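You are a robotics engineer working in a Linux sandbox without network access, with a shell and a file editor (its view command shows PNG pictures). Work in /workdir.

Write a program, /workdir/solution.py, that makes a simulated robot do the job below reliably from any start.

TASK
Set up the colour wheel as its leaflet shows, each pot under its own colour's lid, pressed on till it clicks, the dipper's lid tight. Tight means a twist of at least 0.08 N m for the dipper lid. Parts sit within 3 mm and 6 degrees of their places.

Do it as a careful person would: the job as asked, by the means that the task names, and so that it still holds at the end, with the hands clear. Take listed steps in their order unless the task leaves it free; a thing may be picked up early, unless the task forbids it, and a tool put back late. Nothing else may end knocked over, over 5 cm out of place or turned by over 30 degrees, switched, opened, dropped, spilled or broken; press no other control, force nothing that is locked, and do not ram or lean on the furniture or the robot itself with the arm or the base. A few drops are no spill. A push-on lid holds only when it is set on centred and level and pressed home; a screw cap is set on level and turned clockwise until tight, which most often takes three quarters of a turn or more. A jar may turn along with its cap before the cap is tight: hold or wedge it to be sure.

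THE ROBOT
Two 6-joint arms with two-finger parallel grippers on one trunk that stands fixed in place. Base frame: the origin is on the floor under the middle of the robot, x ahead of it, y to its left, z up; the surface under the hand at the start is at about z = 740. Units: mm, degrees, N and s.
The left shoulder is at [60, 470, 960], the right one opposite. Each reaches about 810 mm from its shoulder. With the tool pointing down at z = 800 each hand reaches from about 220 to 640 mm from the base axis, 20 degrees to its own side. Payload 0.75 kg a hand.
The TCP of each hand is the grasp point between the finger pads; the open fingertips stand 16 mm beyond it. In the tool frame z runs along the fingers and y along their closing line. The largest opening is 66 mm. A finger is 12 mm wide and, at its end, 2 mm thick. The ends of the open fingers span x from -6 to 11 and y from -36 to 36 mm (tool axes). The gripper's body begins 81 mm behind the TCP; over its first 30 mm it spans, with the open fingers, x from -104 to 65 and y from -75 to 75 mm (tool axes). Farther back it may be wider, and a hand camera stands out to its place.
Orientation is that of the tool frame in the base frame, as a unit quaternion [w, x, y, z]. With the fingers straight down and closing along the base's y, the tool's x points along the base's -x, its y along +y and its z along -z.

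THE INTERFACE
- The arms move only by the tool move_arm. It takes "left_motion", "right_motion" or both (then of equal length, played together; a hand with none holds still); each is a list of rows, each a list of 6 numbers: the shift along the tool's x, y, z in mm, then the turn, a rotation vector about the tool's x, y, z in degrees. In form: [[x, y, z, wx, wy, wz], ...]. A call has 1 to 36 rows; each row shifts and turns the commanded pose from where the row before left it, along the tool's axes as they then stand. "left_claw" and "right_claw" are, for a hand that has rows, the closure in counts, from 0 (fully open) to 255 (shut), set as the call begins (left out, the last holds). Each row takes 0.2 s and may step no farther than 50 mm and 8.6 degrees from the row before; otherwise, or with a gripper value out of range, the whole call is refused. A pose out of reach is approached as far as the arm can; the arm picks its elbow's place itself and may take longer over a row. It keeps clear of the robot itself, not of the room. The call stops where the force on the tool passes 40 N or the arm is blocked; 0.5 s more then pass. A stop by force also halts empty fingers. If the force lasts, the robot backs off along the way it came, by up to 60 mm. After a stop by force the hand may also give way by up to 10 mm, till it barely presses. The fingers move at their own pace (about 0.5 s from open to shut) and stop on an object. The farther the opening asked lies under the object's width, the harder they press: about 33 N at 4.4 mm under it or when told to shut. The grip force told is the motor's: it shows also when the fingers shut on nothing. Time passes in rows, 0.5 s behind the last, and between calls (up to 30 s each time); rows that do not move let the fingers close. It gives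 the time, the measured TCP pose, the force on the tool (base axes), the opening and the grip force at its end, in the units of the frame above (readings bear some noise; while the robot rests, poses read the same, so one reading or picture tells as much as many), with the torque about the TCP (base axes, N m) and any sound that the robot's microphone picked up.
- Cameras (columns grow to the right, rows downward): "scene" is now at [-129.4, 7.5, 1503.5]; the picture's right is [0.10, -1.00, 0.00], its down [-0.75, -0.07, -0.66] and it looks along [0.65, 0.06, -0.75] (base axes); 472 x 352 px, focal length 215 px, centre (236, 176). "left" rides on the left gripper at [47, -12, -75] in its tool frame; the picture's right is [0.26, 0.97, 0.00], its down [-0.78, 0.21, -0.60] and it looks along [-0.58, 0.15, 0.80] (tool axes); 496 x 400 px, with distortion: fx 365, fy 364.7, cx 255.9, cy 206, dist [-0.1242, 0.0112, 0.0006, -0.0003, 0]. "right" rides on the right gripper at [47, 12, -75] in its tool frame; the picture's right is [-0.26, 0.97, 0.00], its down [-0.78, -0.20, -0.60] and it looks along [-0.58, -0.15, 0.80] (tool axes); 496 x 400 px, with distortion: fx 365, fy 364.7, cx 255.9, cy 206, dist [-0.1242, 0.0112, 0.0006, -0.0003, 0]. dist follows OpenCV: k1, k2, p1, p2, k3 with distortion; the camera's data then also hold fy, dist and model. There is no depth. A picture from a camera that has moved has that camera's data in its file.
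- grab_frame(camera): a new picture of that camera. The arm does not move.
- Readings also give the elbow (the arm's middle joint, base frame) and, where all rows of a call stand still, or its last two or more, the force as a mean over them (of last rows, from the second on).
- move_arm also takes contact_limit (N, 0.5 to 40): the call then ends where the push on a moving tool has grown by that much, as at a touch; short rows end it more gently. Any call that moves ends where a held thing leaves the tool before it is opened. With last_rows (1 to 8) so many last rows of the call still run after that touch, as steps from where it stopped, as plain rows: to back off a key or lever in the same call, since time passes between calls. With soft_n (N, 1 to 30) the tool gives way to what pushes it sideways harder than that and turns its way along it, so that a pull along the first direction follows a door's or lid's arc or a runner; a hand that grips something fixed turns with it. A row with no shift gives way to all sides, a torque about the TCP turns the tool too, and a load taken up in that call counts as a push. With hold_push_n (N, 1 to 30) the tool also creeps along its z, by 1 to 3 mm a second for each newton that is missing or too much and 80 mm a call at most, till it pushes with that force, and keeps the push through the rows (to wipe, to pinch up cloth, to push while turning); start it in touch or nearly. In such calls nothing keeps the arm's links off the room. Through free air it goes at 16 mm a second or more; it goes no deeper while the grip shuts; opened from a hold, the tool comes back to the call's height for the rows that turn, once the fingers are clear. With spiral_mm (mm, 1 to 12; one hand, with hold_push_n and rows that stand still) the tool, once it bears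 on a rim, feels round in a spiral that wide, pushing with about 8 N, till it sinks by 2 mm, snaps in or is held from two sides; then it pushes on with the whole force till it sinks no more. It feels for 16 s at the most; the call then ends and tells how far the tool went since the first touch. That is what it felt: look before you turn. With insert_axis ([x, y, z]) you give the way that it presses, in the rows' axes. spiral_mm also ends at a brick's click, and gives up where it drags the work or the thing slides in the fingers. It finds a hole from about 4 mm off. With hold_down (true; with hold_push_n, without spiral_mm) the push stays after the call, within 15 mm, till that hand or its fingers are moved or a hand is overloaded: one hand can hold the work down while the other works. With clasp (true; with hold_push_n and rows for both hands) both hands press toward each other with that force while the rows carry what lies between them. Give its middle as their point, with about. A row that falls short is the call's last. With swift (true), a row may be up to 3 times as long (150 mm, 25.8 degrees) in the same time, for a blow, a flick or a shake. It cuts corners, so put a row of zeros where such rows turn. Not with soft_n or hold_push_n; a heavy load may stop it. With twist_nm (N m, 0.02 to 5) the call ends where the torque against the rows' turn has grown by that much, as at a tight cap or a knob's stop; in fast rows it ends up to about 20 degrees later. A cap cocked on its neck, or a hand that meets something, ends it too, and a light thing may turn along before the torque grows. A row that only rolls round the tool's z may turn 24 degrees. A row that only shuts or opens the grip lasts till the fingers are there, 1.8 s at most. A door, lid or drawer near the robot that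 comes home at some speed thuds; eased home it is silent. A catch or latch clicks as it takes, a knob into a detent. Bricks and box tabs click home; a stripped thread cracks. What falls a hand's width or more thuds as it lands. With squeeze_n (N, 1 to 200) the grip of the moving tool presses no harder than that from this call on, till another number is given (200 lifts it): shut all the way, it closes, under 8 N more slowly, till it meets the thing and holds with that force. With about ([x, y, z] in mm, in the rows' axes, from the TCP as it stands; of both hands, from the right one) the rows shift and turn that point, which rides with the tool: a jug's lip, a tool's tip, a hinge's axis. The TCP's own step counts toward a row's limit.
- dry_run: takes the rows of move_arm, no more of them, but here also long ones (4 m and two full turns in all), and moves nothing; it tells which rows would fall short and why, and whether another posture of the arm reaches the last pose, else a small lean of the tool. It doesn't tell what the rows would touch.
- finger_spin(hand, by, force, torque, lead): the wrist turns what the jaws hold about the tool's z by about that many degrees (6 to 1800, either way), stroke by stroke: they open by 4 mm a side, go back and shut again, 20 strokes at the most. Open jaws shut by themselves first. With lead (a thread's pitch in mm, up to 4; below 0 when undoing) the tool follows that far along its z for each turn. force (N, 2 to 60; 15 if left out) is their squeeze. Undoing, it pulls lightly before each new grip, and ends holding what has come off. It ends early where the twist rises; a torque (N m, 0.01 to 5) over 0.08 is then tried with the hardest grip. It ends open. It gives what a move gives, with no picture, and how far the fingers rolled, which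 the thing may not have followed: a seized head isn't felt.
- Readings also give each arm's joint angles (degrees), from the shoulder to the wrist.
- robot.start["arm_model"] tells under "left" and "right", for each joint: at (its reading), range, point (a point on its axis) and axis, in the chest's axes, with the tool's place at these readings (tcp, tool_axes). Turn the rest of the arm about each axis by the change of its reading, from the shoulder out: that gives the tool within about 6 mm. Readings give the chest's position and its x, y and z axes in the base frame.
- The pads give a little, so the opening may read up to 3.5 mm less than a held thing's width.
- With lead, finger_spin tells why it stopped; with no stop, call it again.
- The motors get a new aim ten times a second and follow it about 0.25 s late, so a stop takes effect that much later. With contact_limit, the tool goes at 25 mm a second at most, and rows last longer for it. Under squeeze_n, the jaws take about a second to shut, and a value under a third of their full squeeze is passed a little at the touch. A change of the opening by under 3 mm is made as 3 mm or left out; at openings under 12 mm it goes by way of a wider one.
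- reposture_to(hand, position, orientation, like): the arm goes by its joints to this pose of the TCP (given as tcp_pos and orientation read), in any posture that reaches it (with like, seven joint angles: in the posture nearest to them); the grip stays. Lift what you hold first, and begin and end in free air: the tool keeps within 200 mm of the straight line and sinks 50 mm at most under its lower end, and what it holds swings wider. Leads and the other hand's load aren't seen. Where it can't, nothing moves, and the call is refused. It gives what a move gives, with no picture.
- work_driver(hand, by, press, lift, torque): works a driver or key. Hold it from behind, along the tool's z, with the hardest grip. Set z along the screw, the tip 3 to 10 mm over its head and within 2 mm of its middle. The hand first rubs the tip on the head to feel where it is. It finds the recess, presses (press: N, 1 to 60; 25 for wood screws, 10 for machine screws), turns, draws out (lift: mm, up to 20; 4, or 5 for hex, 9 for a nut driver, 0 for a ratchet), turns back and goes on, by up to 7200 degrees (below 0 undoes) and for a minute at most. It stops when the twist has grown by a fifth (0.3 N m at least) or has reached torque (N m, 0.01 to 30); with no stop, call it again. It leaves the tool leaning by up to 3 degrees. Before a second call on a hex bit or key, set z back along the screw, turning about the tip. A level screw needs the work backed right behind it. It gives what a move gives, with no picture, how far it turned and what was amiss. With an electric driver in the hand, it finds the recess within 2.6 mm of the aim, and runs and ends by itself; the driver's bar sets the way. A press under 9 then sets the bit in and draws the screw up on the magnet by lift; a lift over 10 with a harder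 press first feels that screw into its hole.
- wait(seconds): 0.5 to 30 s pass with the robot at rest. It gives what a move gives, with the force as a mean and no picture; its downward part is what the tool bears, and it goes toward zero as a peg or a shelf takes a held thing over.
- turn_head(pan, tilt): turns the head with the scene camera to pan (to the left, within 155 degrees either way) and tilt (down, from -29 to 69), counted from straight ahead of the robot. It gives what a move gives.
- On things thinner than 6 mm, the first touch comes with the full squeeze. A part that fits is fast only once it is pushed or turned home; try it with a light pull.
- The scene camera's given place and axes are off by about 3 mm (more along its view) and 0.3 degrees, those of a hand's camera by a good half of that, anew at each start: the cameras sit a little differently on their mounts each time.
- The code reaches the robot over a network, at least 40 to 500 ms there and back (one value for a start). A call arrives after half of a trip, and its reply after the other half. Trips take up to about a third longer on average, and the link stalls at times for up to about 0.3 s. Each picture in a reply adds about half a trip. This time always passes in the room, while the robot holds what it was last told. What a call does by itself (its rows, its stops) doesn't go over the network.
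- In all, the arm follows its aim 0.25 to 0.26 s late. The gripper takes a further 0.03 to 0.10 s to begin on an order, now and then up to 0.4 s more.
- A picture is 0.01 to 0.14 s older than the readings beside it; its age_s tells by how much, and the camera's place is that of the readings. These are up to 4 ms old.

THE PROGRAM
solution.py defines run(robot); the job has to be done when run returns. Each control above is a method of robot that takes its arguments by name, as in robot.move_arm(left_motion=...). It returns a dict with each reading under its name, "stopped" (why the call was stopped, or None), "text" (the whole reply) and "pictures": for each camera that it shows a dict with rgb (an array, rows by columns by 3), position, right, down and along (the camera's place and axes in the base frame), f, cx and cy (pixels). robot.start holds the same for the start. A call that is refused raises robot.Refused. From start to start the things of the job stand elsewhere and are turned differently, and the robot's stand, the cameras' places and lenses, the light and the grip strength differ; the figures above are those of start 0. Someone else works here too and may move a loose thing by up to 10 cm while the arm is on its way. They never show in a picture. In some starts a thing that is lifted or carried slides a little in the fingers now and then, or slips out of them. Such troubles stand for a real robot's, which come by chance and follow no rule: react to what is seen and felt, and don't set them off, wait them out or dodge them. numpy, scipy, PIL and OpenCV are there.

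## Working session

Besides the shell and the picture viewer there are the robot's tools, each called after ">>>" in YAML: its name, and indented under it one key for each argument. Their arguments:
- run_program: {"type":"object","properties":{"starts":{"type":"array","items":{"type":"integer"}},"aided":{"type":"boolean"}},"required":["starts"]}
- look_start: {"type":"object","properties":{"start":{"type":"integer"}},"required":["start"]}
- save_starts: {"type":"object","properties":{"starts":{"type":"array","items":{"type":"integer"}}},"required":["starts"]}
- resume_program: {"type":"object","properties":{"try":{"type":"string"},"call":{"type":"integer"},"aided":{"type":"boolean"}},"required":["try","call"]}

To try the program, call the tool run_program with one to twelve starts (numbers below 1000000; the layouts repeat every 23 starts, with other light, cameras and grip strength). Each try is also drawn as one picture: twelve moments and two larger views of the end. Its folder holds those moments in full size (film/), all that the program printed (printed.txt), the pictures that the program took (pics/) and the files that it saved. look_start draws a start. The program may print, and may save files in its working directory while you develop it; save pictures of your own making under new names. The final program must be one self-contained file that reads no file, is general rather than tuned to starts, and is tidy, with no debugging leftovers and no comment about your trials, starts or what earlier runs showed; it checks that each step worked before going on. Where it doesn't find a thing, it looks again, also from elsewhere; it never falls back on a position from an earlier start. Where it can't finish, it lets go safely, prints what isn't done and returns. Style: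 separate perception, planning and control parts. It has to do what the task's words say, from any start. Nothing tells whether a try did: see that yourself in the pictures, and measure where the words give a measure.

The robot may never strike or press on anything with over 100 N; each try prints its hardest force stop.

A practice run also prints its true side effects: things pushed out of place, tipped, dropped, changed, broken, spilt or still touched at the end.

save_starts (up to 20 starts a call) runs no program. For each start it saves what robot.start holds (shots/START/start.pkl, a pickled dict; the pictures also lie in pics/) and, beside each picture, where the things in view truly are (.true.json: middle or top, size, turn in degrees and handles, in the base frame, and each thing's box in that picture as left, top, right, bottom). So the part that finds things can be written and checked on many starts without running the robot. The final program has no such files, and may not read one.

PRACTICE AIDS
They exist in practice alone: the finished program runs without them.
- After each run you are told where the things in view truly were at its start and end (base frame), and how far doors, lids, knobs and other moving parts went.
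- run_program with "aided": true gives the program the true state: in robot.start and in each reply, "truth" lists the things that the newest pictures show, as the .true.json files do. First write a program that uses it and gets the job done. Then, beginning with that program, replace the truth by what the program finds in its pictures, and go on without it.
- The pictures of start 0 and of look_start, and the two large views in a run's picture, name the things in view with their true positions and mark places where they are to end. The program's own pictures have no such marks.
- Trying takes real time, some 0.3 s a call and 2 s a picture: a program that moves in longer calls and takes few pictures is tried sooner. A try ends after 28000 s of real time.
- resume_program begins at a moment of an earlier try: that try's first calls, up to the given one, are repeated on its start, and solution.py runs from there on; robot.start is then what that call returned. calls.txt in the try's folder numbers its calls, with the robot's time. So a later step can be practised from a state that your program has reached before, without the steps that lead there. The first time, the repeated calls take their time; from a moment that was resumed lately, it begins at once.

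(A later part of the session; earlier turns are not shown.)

```bash
cd /workdir && wc -l src/*.py dev/*.py && cat src/a_head.py src/e_arm.py
```

```text
   242 src/a_head.py
   379 src/b_view.py
   285 src/c_parts.py
   328 src/d_plan.py
   184 src/e_arm.py
   182 src/f_job.py
   263 src/g_work.py
    26 dev/cam.py
   128 dev/common.py
    66 dev/fit0.py
    94 dev/hook.py
    53 dev/kin.py
  1863 dev/lib.py
    22 dev/rec.py
    27 dev/resume.py
    47 dev/x_c1.py
    47 dev/x_c2.py
    63 dev/x_c3.py
    38 dev/x_c4.py
    84 dev/x_cal.py
    34 dev/x_data.py
    33 dev/x_dims.py
    31 dev/x_id.py
    15 dev/x_r1.py
    22 dev/x_r2.py
    37 dev/x_r3.py
  4593 total
"""Sets up the colour wheel: dipper, dipper lid, eight paint pots and their lids.

Perception finds the wheel and the parts with the cameras and calibrates both arms on the
wheel.  Planning chooses arms, grasps and resting places.  Control moves the soft arms by
their joints.  The job at the end strings these together and checks every step.

Lengths are in mm and angles in radians, unless a name or a comment says degrees.
Poses are 4x4 matrices in the base frame.
"""
import copy
from collections import namedtuple
from functools import lru_cache

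import cv2
import numpy as np
from scipy.ndimage import gaussian_filter1d
from scipy.optimize import least_squares, linear_sum_assignment
from scipy.spatial.transform import Rotation

# ======================================================================================
# The set, its leaflet and the robot's hand
# ======================================================================================

# The leaflet's view from above: colours clockwise from the well with the yellow dot.
COLOURS = ("yellow", "orange", "red", "pink", "purple", "blue", "teal", "green")
DOTTED = ("yellow", "red", "blue")
POT_ORDER = ("pink", "red", "orange", "yellow", "green", "teal", "blue", "purple")
LID_ORDER = ("green", "teal", "blue", "purple", "pink", "red", "orange", "yellow")

TABLE_Z = 740.0
MAT_Z = 752.0
MAT_HALF = np.array([160.0, 400.0])
WHEEL_Z = 769.0
WHEEL_RADIUS = 102.2
WELL_RING = 68.0
WELL_RADIUS = 16.5
WELL_DEPTH = 12.0
SOCKET_APOTHEM = 24.7
DOT_RING = 93.5
DOT_RADIUS = 6.0

# A kind of part: its greatest radius, its height, the radius of its top face, its width in the
# grip, the jaws' opening round it, and where it is pinched (below its top, behind the fingertips).
Kind = namedtuple("Kind", "name radius height face width opening depth inset")
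POT = Kind("pot", 15.0, 34.0, 11.7, 28.5, 40.0, 10.5, 4.0)
LID = Kind("lid", 16.5, 10.0, 12.6, 31.5, 43.0, 6.5, 0.0)
DIPPER = Kind("dipper", 26.5, 49.5, 19.8, 43.3, 57.0, 16.0, 4.0)
CAP = Kind("dipper lid", 24.0, 12.0, 24.0, 47.9, 61.0, 6.5, 0.0)
NECK_RADIUS, NECK_HEIGHT = 13.3, 5.6
PAINT_RADIUS, PAINT_DEPTH = 13.6, 32.0
RIM_RADII = (19.1, 20.45)
HEX_APOTHEM, HEX_HEIGHTS = 23.0, (2.5, 14.5)


class Part(namedtuple("Part", "kind colour")):
    """A part of the set.  Its pose is that of the middle of its top, with z along its axis."""

    def __str__(self):
        return f"{self.colour} {self.kind.name}".strip()


THE_DIPPER, THE_CAP = Part(DIPPER, ""), Part(CAP, "")
STEPS = (THE_DIPPER, THE_CAP, *(Part(POT, c) for c in POT_ORDER), *(Part(LID, c) for c in LID_ORDER))

# How far a lid's top stands above what it closes: laid on, and home.
LID_LAID, LID_HOME = 5.4, 3.7
CAP_LAID, CAP_HOME = 8.7, 4.5

HANDS = ("left", "right")
STAND_FRONT, STAND_TOP = 182.0, 832.0
FULL_OPENING = 66.0
# Outline of a finger as (x, distance out from its pad, z) in the tool frame.
FINGER_TIP = np.array([[-1.7, 0.07, 16.55], [8.2, 0.07, 16.55]])
FINGER_BACK = np.array([[-2.22, 0.07, 15.0], [-20.23, 5.1, -35.0]])
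FINGER_FRONT = np.array([[8.22, 3.03, 15.0], [13.3, 13.72, -10.0]])
TIP = np.array([3.2, 0.0, 16.5])


# ======================================================================================
# Geometry
# ======================================================================================

UP = np.array([0.0, 0.0, 1.0])
rad = np.radians


def unit(v):
    return v / (np.linalg.norm(v, axis=-1, keepdims=True) + 1e-12)


def wrap(angle, period=2 * np.pi):
    return (angle + period / 2) % period - period / 2


def turn(vector):
    """Rotation matrix of a rotation vector."""
    return cv2.Rodrigues(np.asarray(vector, float).reshape(3))[0]


def turn_of(matrix):
    """Rotation vector of a rotation matrix."""
    return Rotation.from_matrix(matrix).as_rotvec()


def turn_y(angle):
    c, s = np.cos(angle), np.sin(angle)
    return np.array([[c, 0.0, s], [0.0, 1.0, 0.0], [-s, 0.0, c]])


def turn_z(angle):
    c, s = np.cos(angle), np.sin(angle)
    return np.array([[c, -s, 0.0], [s, c, 0.0], [0.0, 0.0, 1.0]])


def turn_onto(a, b):
    """The least rotation that takes direction a to direction b."""
    return turn(unit(np.cross(a, b)) * angle_between(a, b))


def angle_between(a, b):
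    return np.arctan2(np.linalg.norm(np.cross(a, b)), np.dot(a, b))


def nearest_rotation(matrix):
    u, _, vt = np.linalg.svd(matrix)
    return u @ vt


def heading(v):
    return np.arctan2(v[1], v[0])


def direction(angle):
    """Level unit vector(s) with that heading."""
    return np.stack([np.cos(angle), np.sin(angle), np.zeros_like(angle, float)], -1)


def frame(rotation, position):
    pose = np.eye(4)
    pose[:3, :3] = rotation
    pose[:3, 3] = position
    return pose


def inverse(pose):
    return frame(pose[:3, :3].T, -pose[:3, :3].T @ pose[:3, 3])


def apply(pose, points):
    return np.asarray(points, float) @ pose[:3, :3].T + pose[:3, 3]


def shifted(pose, shift):
    return frame(pose[:3, :3], pose[:3, 3] + shift)


def nudged(pose, step):
    """The pose shifted by step[:3] and turned about its origin by step[3:] (base axes)."""
    return frame(turn(step[3:]) @ pose[:3, :3], pose[:3, 3] + step[:3])


def step_between(a, b):
    """The step that nudges pose a to pose b."""
    return np.r_[b[:3, 3] - a[:3, 3], turn_of(b[:3, :3] @ a[:3, :3].T)]


def attitude(yaw, pitch):
    """Tool rotation with the fingers leaning from straight down towards the heading yaw."""
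    return turn_z(yaw) @ turn_y(np.pi - pitch)


def backed(tool, distance):
    """The tool's pose drawn back along its fingers and a little upwards."""
    return shifted(tool, distance * unit(0.4 * UP - tool[:3, 2]))


def tilt_of(pose):
    return angle_between(pose[:3, 2], UP)


def levelled(pose, z):
    """The pose set upright, at that height."""
    return frame(turn_onto(pose[:3, 2], UP) @ pose[:3, :3], np.r_[pose[:2, 3], z])


def stance(top, axis):
    """Pose of a round part with that axis, its x axis in the upright plane through the axis."""
    return frame(turn_z(heading(axis)) @ turn_y(angle_between(axis, UP)), top)


def ring(radius, count, z=0.0):
    """Points on a circle round the z axis, and their outward directions."""
    outward = direction((np.arange(count) + 0.5) * 2 * np.pi / count)
    return radius * outward + z * UP, outward


class Chain:
    """Kinematics of an arm.  Its angles are: heading, lean of the upper arm, bend of the
    elbow, roll of the forearm, bend of the wrist and roll of the tool."""

    def __init__(self, shoulder, lengths, zeros=np.zeros(6)):
        self.shoulder = np.asarray(shoulder, float)
        self.lengths = np.asarray(lengths, float)
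        self.zeros = zeros

    def links(self, angles):
        """The joints' axes, a point on each of them, and the tool's pose."""
        q = angles + self.zeros
        base = turn_z(q[0])
        forearm = base @ turn_y(q[1] + q[2])
        rolled = forearm @ turn_z(q[3])
        tool = rolled @ turn_y(q[4]) @ turn_z(q[5])
        elbow = self.shoulder + self.lengths[0] * (base @ turn_y(q[1]))[:, 2]
        wrist = elbow + self.lengths[1] * forearm[:, 2]
        axes = np.array([UP, base[:, 1], base[:, 1], forearm[:, 2], rolled[:, 1], tool[:, 2]])
        points = np.array([self.shoulder, self.shoulder, elbow, wrist, wrist, wrist])
        return axes, points, frame(tool, wrist + self.lengths[2] * tool[:, 2])

    def pose(self, angles):
        return self.links(angles)[2]

    def jacobian(self, angles):
        axes, points, tool = self.links(angles)
        return np.vstack([np.cross(axes, tool[:3, 3] - points).T, axes.T])

    def solve(self, pose):
        """Angles for a pose, elbow up; the elbow comes out straight where it is too far."""
        upper, fore, hand = self.lengths
        reach = pose[:3, 3] - hand * pose[:3, 2] - self.shoulder
        azimuth = heading(reach)
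        cosine = (reach @ reach - upper ** 2 - fore ** 2) / (2 * upper * fore)
        bend = np.arccos(min(1.0, max(-1.0, cosine)))
        lean = (np.arctan2(np.hypot(reach[0], reach[1]), reach[2])
                - np.arctan2(fore * np.sin(bend), upper + fore * np.cos(bend)))
        rest = (turn_z(azimuth) @ turn_y(lean + bend)).T @ pose[:3, :3]
        wrist = (np.arctan2(rest[1, 2], rest[0, 2]), np.arccos(min(1.0, rest[2, 2])),
                 np.arctan2(rest[2, 1], -rest[2, 0]))
        return np.array([azimuth, lean, bend, *wrist]) - self.zeros

    def corrected(self, errors):
        """This chain with errors in its zeros (6), its shoulder's place (3) and lengths (3)."""
        return Chain(self.shoulder + errors[6:9], self.lengths + errors[9:12], errors[:6])


# ======================================================================================
# Control: one arm
# ======================================================================================

SAG = rad([0.0, 0.5, 0.0, 0.0, 0.0, 0.0])
SPARE = rad([5.0, 0.7, 5.0, 5.0, 5.0, 5.0])
STIFFNESS = 1000 * np.array([60.0, 240.0, 250.0, 25.0, 110.0, 10.0])
MOST_ERROR = np.r_[[4.0] * 3, [rad(0.8)] * 3]


def read_pose(reply, hand):
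    w, x, y, z = reply[hand + "_orientation"]
    return frame(Rotation.from_quat([x, y, z, w]).as_matrix(), reply[hand + "_tcp_pos"])


def claw_for(opening):
    return int(np.clip(round(np.interp(opening, (0, 14, 56.2, FULL_OPENING), (255, 200, 40, 0))), 0, 255))


class Slipped(Exception):
    """The load has left the fingers."""


class Arm:
    """Moves an arm to true poses.  Its joints stick and lag, so the aim of each is led past
    its goal by an amount that is learnt on the way."""

    def __init__(self, robot, hand):
        self.robot, self.hand = robot, hand
        self.side = 1 if hand == "left" else -1
        self._read_model(robot.start)
        self.chain = self.read_chain
        picture = robot.start["pictures"][hand]
        self.mount = inverse(read_pose(robot.start, hand)) @ camera_pose(picture)
        self.heard = ""
        self.load, self.held = None, np.eye(4)  # the part in the hand, and its pose in the tool's frame
        self._take(robot.start)
        self.command = self.read_chain.pose(self.angles)
        self.bias = np.zeros(6)
        self.play = rad([0.28, 0.75, 0.35, 0.15, 0.2, 0.28])

    def _read_model(self, start):
        model = start["arm_model"][self.hand]
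        chest = frame(np.array(start.get("chest axes", np.eye(3)), float).T, start.get("chest position", (0, 0, 960)))
        self.joints = [j for j, (low, high) in enumerate(model["range"]) if high > low]
        points = apply(chest, model["point"])[self.joints]
        tool = chest @ frame(nearest_rotation(np.array(model["tool_axes"]).T), model["tcp"])
        corners = np.array([points[1], points[2], points[4], tool[:3, 3]])
        self.read_chain = Chain(points[1], np.linalg.norm(np.diff(corners, axis=0), axis=1))
        angles = self.read_chain.solve(tool)
        axes = np.array(model["axis"])[self.joints] @ chest[:3, :3].T
        self.senses = np.sign((self.read_chain.links(angles)[0] * axes).sum(1))
        self.origins = angles - self.senses * rad(model["at"])[self.joints]
        self.limits = np.sort(self.origins[:, None] + self.senses[:, None] * rad(model["range"])[self.joints], 1)

    def _take(self, reply):
        """Takes over a reply's readings; the tool's pose refines the coarse joint angles."""
        self.reply = reply
        self.heard += str(reply.get("heard", ""))
        self.opening = reply[self.hand + "_gripper_width"]
        angles = self.origins + self.senses * rad(reply[self.hand + "_joint angles"])[self.joints]
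        weights = np.r_[[1 / 0.12] * 3, [1 / rad(0.05)] * 3]
        slopes = self.read_chain.jacobian(angles) * weights[:, None]
        error = step_between(self.read_chain.pose(angles), read_pose(reply, self.hand)) * weights
        self.angles = angles + np.linalg.solve(slopes.T @ slopes + np.eye(6) / rad(0.04) ** 2, slopes.T @ error)

    @property
    def pose(self):
        return self.chain.pose(self.angles)

    def reaches(self, pose, bend=rad(16)):
        """Whether the arm reaches a pose with its elbow and wrist bent and no joint at its end."""
        angles = self.chain.solve(pose)
        return bool(angles[2] > bend and angles[4] > rad(9) and abs(angles[3]) < rad(130)
                    and (angles > self.limits[:, 0] + SPARE).all() and (angles < self.limits[:, 1] - SPARE).all())

    def load_shape(self):
        """A list of the load's points in the tool's frame; empty without a load."""
        return [apply(self.held, part_shape(self.load.kind))] if self.load else []

    def picture(self):
        return self.robot.grab_frame(camera=self.hand)["pictures"][self.hand]

    def view(self, picture=None):
        """A new view from the hand's camera, with the fingers marked as covering it."""
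        view = View(picture or self.picture(), self.pose @ self.mount)
        view.hide_fingers(self.pose, self.opening)
        return view

    def send(self, commands, rest=0, opening=None, **options):
        """Plays a list of commanded poses, one row each, then rests for some rows."""
        poses = [self.command]
        for goal in commands:
            start, step = poses[-1], step_between(poses[-1], goal)
            count = int(max(np.linalg.norm(step[:3]) / 48, np.linalg.norm(step[3:]) / rad(8.3))) + 1
            poses += [nudged(start, step * (k + 1) / count) for k in range(count)]
        poses += [poses[-1]] * rest
        if opening is not None:
            options[self.hand + "_claw"] = claw_for(opening)
        for first in range(0, len(poses) - 1, 36):
            part = poses[first:first + 37]
            steps = [inverse(a) @ b for a, b in zip(part, part[1:])]
            rows = [np.r_[s[:3, 3], np.degrees(turn_of(s[:3, :3]))].round(4).tolist() for s in steps]
            self._take(self.robot.move_arm(**{self.hand + "_motion": rows}, **options))
            self.command = self.read_chain.pose(self.angles) if self.reply["stopped"] else part[-1]
            if self.load and self.opening < self.load.kind.width - 4:
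                raise Slipped()
            if self.reply["stopped"]:
                return False
        return True

    def command_for(self, angles, way):
        """The command that brings the joints to these angles, each coming that way (-1, 0, 1)."""
        return nudged(self.read_chain.pose(angles + way * self.play - SAG), self.bias)

    def levers(self, angles, point):
        """How a point of the tool moves with each joint."""
        slopes = self.chain.jacobian(angles)
        return slopes[:3] + np.cross(slopes[3:].T, self.chain.pose(angles)[:3, :3] @ point).T

    def pushing(self, angles, point, force, way=np.zeros(6)):
        """The command with which a point of the tool, held up at these angles, pushes down with
        a force.  The shoulder is on its way down; the other joints come the given way."""
        give = self.levers(angles, point).T @ (-force * UP) / STIFFNESS
        return self.command_for(angles + give, np.where(np.arange(6) == 1, 1.0, way))

    def grip(self, opening, squeeze=200.0):
        self.send([], rest=4, opening=opening, squeeze_n=squeeze)

    def lead(self, path):
        """Commands that draw the sticking joints along a list of joint angles, and the way in
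        which each joint goes last."""
        commands, at, way = [], self.angles, np.zeros(6)
        for angles in path:
            moves = np.abs(angles - at) > rad(0.03)
            way = np.where(moves, np.sign(angles - at), way)
            at = np.where(moves, angles, at)
            commands.append(self.command_for(at, way))
        return commands, way

    def trace(self, goals, speed):
        """Joint angles, a row apart, along straight lines through the goals at `speed` mm/s."""
        path, start = [], self.pose
        for goal in goals:
            step = step_between(start, goal)
            length = max(np.linalg.norm(step[:3]), 250 * np.linalg.norm(step[3:]))
            count = int(length / (0.2 * speed)) + 1
            shares = np.arange(1, count + 1) / count
            if goal is goals[-1] and length / count > 5:
                shares = np.r_[shares[:-1], 1 - np.array([0.45, 0.15, 0.0]) / count]
            path += [self.chain.solve(nudged(start, step * share)) for share in shares]
            start = goal
        return path

    def follow(self, path, learn=True, **options):
        commands, way = self.lead(path)
        done = self.send(commands, **options)
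        if done and learn:
            error = step_between(self.pose, self.chain.pose(path[-1]))
            self.bias = self.bias + 0.3 * np.clip(error, -MOST_ERROR, MOST_ERROR)
            levers = self.chain.jacobian(self.angles)[:3, :2]
            self.play[:2] += 0.15 * way[:2] * np.clip(error[:3] @ levers / (levers ** 2).sum(0), -0.006, 0.006)
        return done

    def move(self, *goals, speed=150.0, **options):
        """Moves through the goals in free air."""
        return self.follow(self.trace(goals, speed), **options)

    def settle(self, goal, point=np.zeros(3), level=0.7, height=1.5, tries=6):
        """Homes in on a goal till a point of the tool is within the bounds.  Gives what is left."""
        for attempt in range(tries + 1):
            error = apply(goal, point) - apply(self.pose, point)
            if attempt == tries or (np.hypot(*error[:2]) < level and abs(error[2]) < height):
                return error
            levers = self.levers(self.angles, point)
            joints = [0, 1, 4]
            change = np.zeros(6)
            change[joints] = np.linalg.solve(levers[:, joints], error)
            if np.abs(step_between(self.chain.pose(self.angles + change), goal)[3:]).max() < rad(1.0):
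                self.follow([self.angles + change])
            else:
                self.move(goal, speed=40.0)
```

```bash
cd /workdir && cat src/g_work.py
```

```text
# ======================================================================================
# The job: setting up the wheel
# ======================================================================================

ATTEMPTS = 8
HELD_DOUBT, SEATED_DOUBT = doubt_of(3, 3, 4, 0.01), doubt_of(3, 0.5, 1.5, 0.01)
RESTING_DROPS = (0.5, 3.0)
PRESS_FORCES = (10.0, 17.0, 24.0, 30.0)
SCREW_PUSH, SCREW_SQUEEZE, SCREW_TWIST = 5.0, 22.0, 0.2


class Job(Scout):
    """Carries the parts to the wheel in the leaflet's order and fastens them."""

    def __init__(self, robot):
        super().__init__(robot)
        self.done = []

    def perform(self):
        self.find_table()
        self.calibrate_both()
        self.survey()
        for part in STEPS:
            if shut_in(self.arms, self.table, part):
                self.carry(part, direct=False)
        for part in STEPS:
            self.install(part)

    def install(self, part):
        for _ in range(ATTEMPTS):
            arm = self.carry(part)
            if arm and self.inspect(arm, part) and self.fasten(arm, part):
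                self.done.append(part)
                return
        raise Stuck(f"the {part} would not go into its place")

    def carry(self, part, direct=True):
        """Makes one move with a loose part.  Gives the arm if that has left it in its seat."""
        table = self.table
        self.locate(part)
        if part == THE_DIPPER and not self.locate_foot():
            return None
        move = plan_move(self.arms, table, part, direct)
        if move.arm is None:
            if direct:
                self.make_room(part)
            return None
        try:
            if self.pick(move.arm, part, move.grasp):
                if move.goal is None and self.seat(move.arm):
                    return move.arm
                self.set_down(move.arm, move.goal)
        except Slipped:
            table.loose[part] = levelled(move.arm.pose @ move.arm.held, MAT_Z + part.kind.height)
            move.arm.load = None
        return None

    def make_room(self, part):
        other = blocker_of(self.arms, self.table, part)
        if other is None:
            raise Stuck(f"no hand can take the {part} to its place")
        self.carry(other, direct=False)

    def pick(self, arm, part, grasp):
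        """Takes hold of a loose part.  False if it is not where it was, or not in the grip."""
        table, kind = self.table, part.kind
        if not self.travel(arm, backed(table.loose[part] @ grasp, STANDOFF), kind.opening):
            return False
        pose = recognise(arm.view(), part, table.loose[part])
        if pose is None:
            return False
        table.loose[part], tool = pose, pose @ grasp
        if not arm.move(backed(tool, 15), tool, speed=60.0):
            return False
        arm.settle(tool, TIP, level=1.2, tries=3)
        arm.grip(0.0)
        if abs(arm.opening - kind.width) > 3:
            self.let_go(arm, kind)
            return False
        arm.heard = ""
        arm.load, arm.held = part, inverse(arm.pose) @ table.loose.pop(part)
        arm.held[1, 3] = 0.0
        return True

    def let_go(self, arm, kind):
        arm.load = None
        arm.grip(kind.opening)
        arm.move(backed(arm.pose, STANDOFF), speed=70.0)

    def hover(self, arm, tool):
        """Brings the load above its place of release and sees how it sits in the fingers.  Gives the view."""
        for _ in range(3):
            if self.travel(arm, hovering(tool)):
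                break
        view = arm.view()
        if (seen := recognise(view, arm.load, arm.pose @ arm.held, HELD_DOUBT)) is not None:
            arm.held = inverse(arm.pose) @ seen
        return view

    def lower(self, arm, tool, entry):
        """Lowers the load straight down, aiming anew `entry` mm above the end.  Gives how far short
        of the end it stays."""
        above = shifted(tool, entry * UP)
        arm.move(shifted(tool, (HOVER - 5) * UP), above, speed=60.0)
        arm.settle(above, apply(arm.held, -arm.load.kind.height * UP))
        arm.move(tool, speed=20.0, learn=False)
        return arm.pose[2, 3] - tool[2, 3]

    def set_down(self, arm, goal=None):
        """Stands the load on the given spot or, failing that, on another free one."""
        table, part = self.table, arm.load
        for spot in [goal] * (goal is not None) + table.free_spots(part):
            if (tool := plan_release(arm, table, spot, RESTING_DROPS)) is None:
                continue
            self.hover(arm, tool)
            if (tool := plan_release(arm, table, spot, RESTING_DROPS)) is not None:
                self.lower(arm, tool, 8.0)
                table.loose[part] = frame(spot[:3, :3], np.r_[(arm.pose @ arm.held)[:2, 3], spot[2, 3]])
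                self.let_go(arm, part.kind)
                return
        raise Stuck(f"there is no place to put the {part} down")

    def seat(self, arm):
        """Lays the load into its seat and lets go of it.  False if it is still in the hand."""
        table, part, base = self.table, arm.load, base_of(arm.load)
        depth = part.kind.height - {LID: LID_LAID, CAP: CAP_LAID}[part.kind] if base else WELL_DEPTH
        drops = (-1.0,) if base else (1.0, 3.5, MOST_DROP)
        for _ in range(4):
            if (tool := plan_release(arm, table, table.seat(part), drops)) is None:
                break
            if not self.check_seat(arm, self.hover(arm, tool)):
                self.find_wheel(arm)
                continue
            seat = table.seat(part)
            if (tool := plan_release(arm, table, seat, drops)) is None:
                break
            way_in = depth - ((tool @ arm.held)[2, 3] - seat[2, 3])
            short = self.lower(arm, tool, way_in + 2.5)
            if short > 0.6 * way_in:
                short = self.wiggle(arm, tool)
            if short < 0.6 * way_in or part.kind is CAP:
                table.seated[part] = inverse(table.wheel) @ seat
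                self.let_go(arm, part.kind)
                return True
        return False

    def check_seat(self, arm, view):
        """Brings the wheel, and the part that a lid is to close, up to date from a close view."""
        table, base = self.table, base_of(arm.load)
        found = self.update_wheel(arm, view, table.wheel, (12, 6, 3, 2))
        view = view.without([apply(arm.pose, points) for points in arm.load_shape()])
        if base and (seen := recognise(view, base, table.wheel @ table.seated[base], SEATED_DOUBT)) is not None:
            table.seated[base] = inverse(table.wheel) @ seen
            return True
        return found

    def wiggle(self, arm, tool):
        """Feels for the way in with a load that has landed on an edge.  Gives how far short it stays."""
        middle = apply(tool, arm.held[:3, 3])
        if arm.load.kind is DIPPER:
            poses = [frame(turn_z(spin), middle) @ shifted(tool, -middle) for spin in rad([8, -8, 15, -15, 0])]
        else:
            poses = [shifted(tool, offset) for offset in np.vstack([ring(2.0, 6)[0], ring(2.0, 6)[0][:1], np.zeros(3)])]
        start = arm.pose[2, 3]
        for pose in poses:
            arm.follow([arm.chain.solve(pose)], learn=False)
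            if arm.pose[2, 3] < start - 3:
                break
        arm.follow([arm.chain.solve(tool)], learn=False)
        return arm.pose[2, 3] - tool[2, 3]

    def inspect(self, arm, part):
        """Whether a part that has just been let go sits well in its seat; if not, it counts as loose."""
        table, view = self.table, arm.view()
        self.update_wheel(arm, view, table.wheel)
        seat = table.seat(part)
        pose = recognise(view, part, seat, HELD_DOUBT)
        if pose is not None:
            off = pose[:3, 3] - seat[:3, 3]
            if np.hypot(*off[:2]) < 2.8 and abs(off[2]) < 3 and tilt_of(pose) < rad(5):
                resting = frame(seat[:3, :3], np.r_[pose[:2, 3], seat[2, 3]])
                table.seated[part] = inverse(table.wheel) @ fit_part(view, part.kind, resting, 2.0, SEATED_DOUBT).pose
                return True
        self.unseat(part, seat if pose is None else pose)
        return False

    def unseat(self, part, pose):
        del self.table.seated[part]
        self.table.loose[part] = pose

    def fasten(self, arm, part):
        fast = self.press(arm, part) if part.kind is LID else self.screw() if part.kind is CAP else True
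        if not fast:
            self.unseat(part, self.table.wheel @ self.table.seated[part])
        return fast

    def press(self, arm, part):
        """Presses on a lid's middle with the shut fingers' lower corner till it snaps."""
        top, rotation = (self.table.wheel @ self.table.seated[part])[:3, 3], arm.pose[:3, :3]
        corner = TIP + np.clip(-25 * rotation[2, 0], -5, 5) * np.array([1.0, 0.0, 0.0])
        tool = frame(rotation, top - rotation @ corner)
        if "snap" not in arm.heard:
            arm.grip(0.0)
            arm.move(shifted(tool, 12 * UP), shifted(tool, 3 * UP), speed=50.0)
            arm.settle(shifted(tool, 3 * UP), corner)
            arm.move(shifted(tool, -2 * UP), speed=15.0, learn=False)
            angles = arm.angles
            for force in PRESS_FORCES:
                if not arm.send([arm.pushing(angles, corner, force - less) for less in (4, 2, 0)]) or "snap" in arm.heard:
                    break
            arm.move(shifted(arm.pose, 12 * UP), backed(tool, STANDOFF - 8), speed=60.0, learn=False)
        return "snap" in arm.heard

    def screw(self):
        """Turns the dipper's lid clockwise, stroke by stroke, till it resists and sits low and level."""
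        table = self.table
        for _ in range(5):
            cap = table.wheel @ table.seated[THE_CAP]
            arm, tools = plan_strokes(self.arms, table, cap)
            if arm is None or not self.travel(arm, backed(tools[0], STANDOFF)):
                return False
            arm.move(backed(tools[0], 15), speed=60.0)
            tight = any(self.stroke(arm, [shifted(tool, -0.7 * count * UP) for tool in tools]) for count in range(3))
            arm.move(backed(arm.pose, STANDOFF), speed=70.0)
            view = arm.view()
            self.update_wheel(arm, view, table.wheel)
            cap = recognise(view, THE_CAP, cap, doubt_of(2, 3, 3, 0.01))
            if cap is None or tilt_of(cap) > rad(5):
                return False
            table.seated[THE_CAP] = inverse(table.wheel) @ cap
            if tight and table.seated[THE_CAP][2, 3] < DIPPER.height - WELL_DEPTH + CAP_HOME + 1.8:
                return True
        return False

    def stroke(self, arm, tools):
        """Goes back round the lid with open jaws, grips it and turns it.  True if it resists."""
        nearest = int(np.argmin([np.linalg.norm(step_between(arm.pose, tool)[3:]) for tool in tools]))
        arm.move(*tools[nearest::-3], tools[0], speed=150.0)
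        arm.settle(tools[0], TIP, level=1.2, height=1.0, tries=3)
        arm.grip(0.0, SCREW_SQUEEZE)
        path = [arm.chain.solve(tool) for tool in tools]
        commands = [arm.pushing(angles, TIP, SCREW_PUSH, np.sign(angles - before) * [1, 0, 0, 1, 0, 1])
                    for before, angles in zip(path, path[1:])]
        tight = not arm.send(commands, twist_nm=SCREW_TWIST) and abs(arm.opening - CAP.width) < 3
        arm.send([arm.command_for(arm.angles, 0.0)])
        arm.grip(FULL_OPENING)
        return tight

    def finish(self):
        for arm in self.arms:
            self.park(arm)


def run(robot):
    job = Job(robot)
    try:
        job.perform()
    except (Stuck, robot.Refused) as trouble:
        print(f"Stopped: {trouble}.")
        print("Not done:", ", ".join(str(part) for part in STEPS if part not in job.done))
    job.finish()
```

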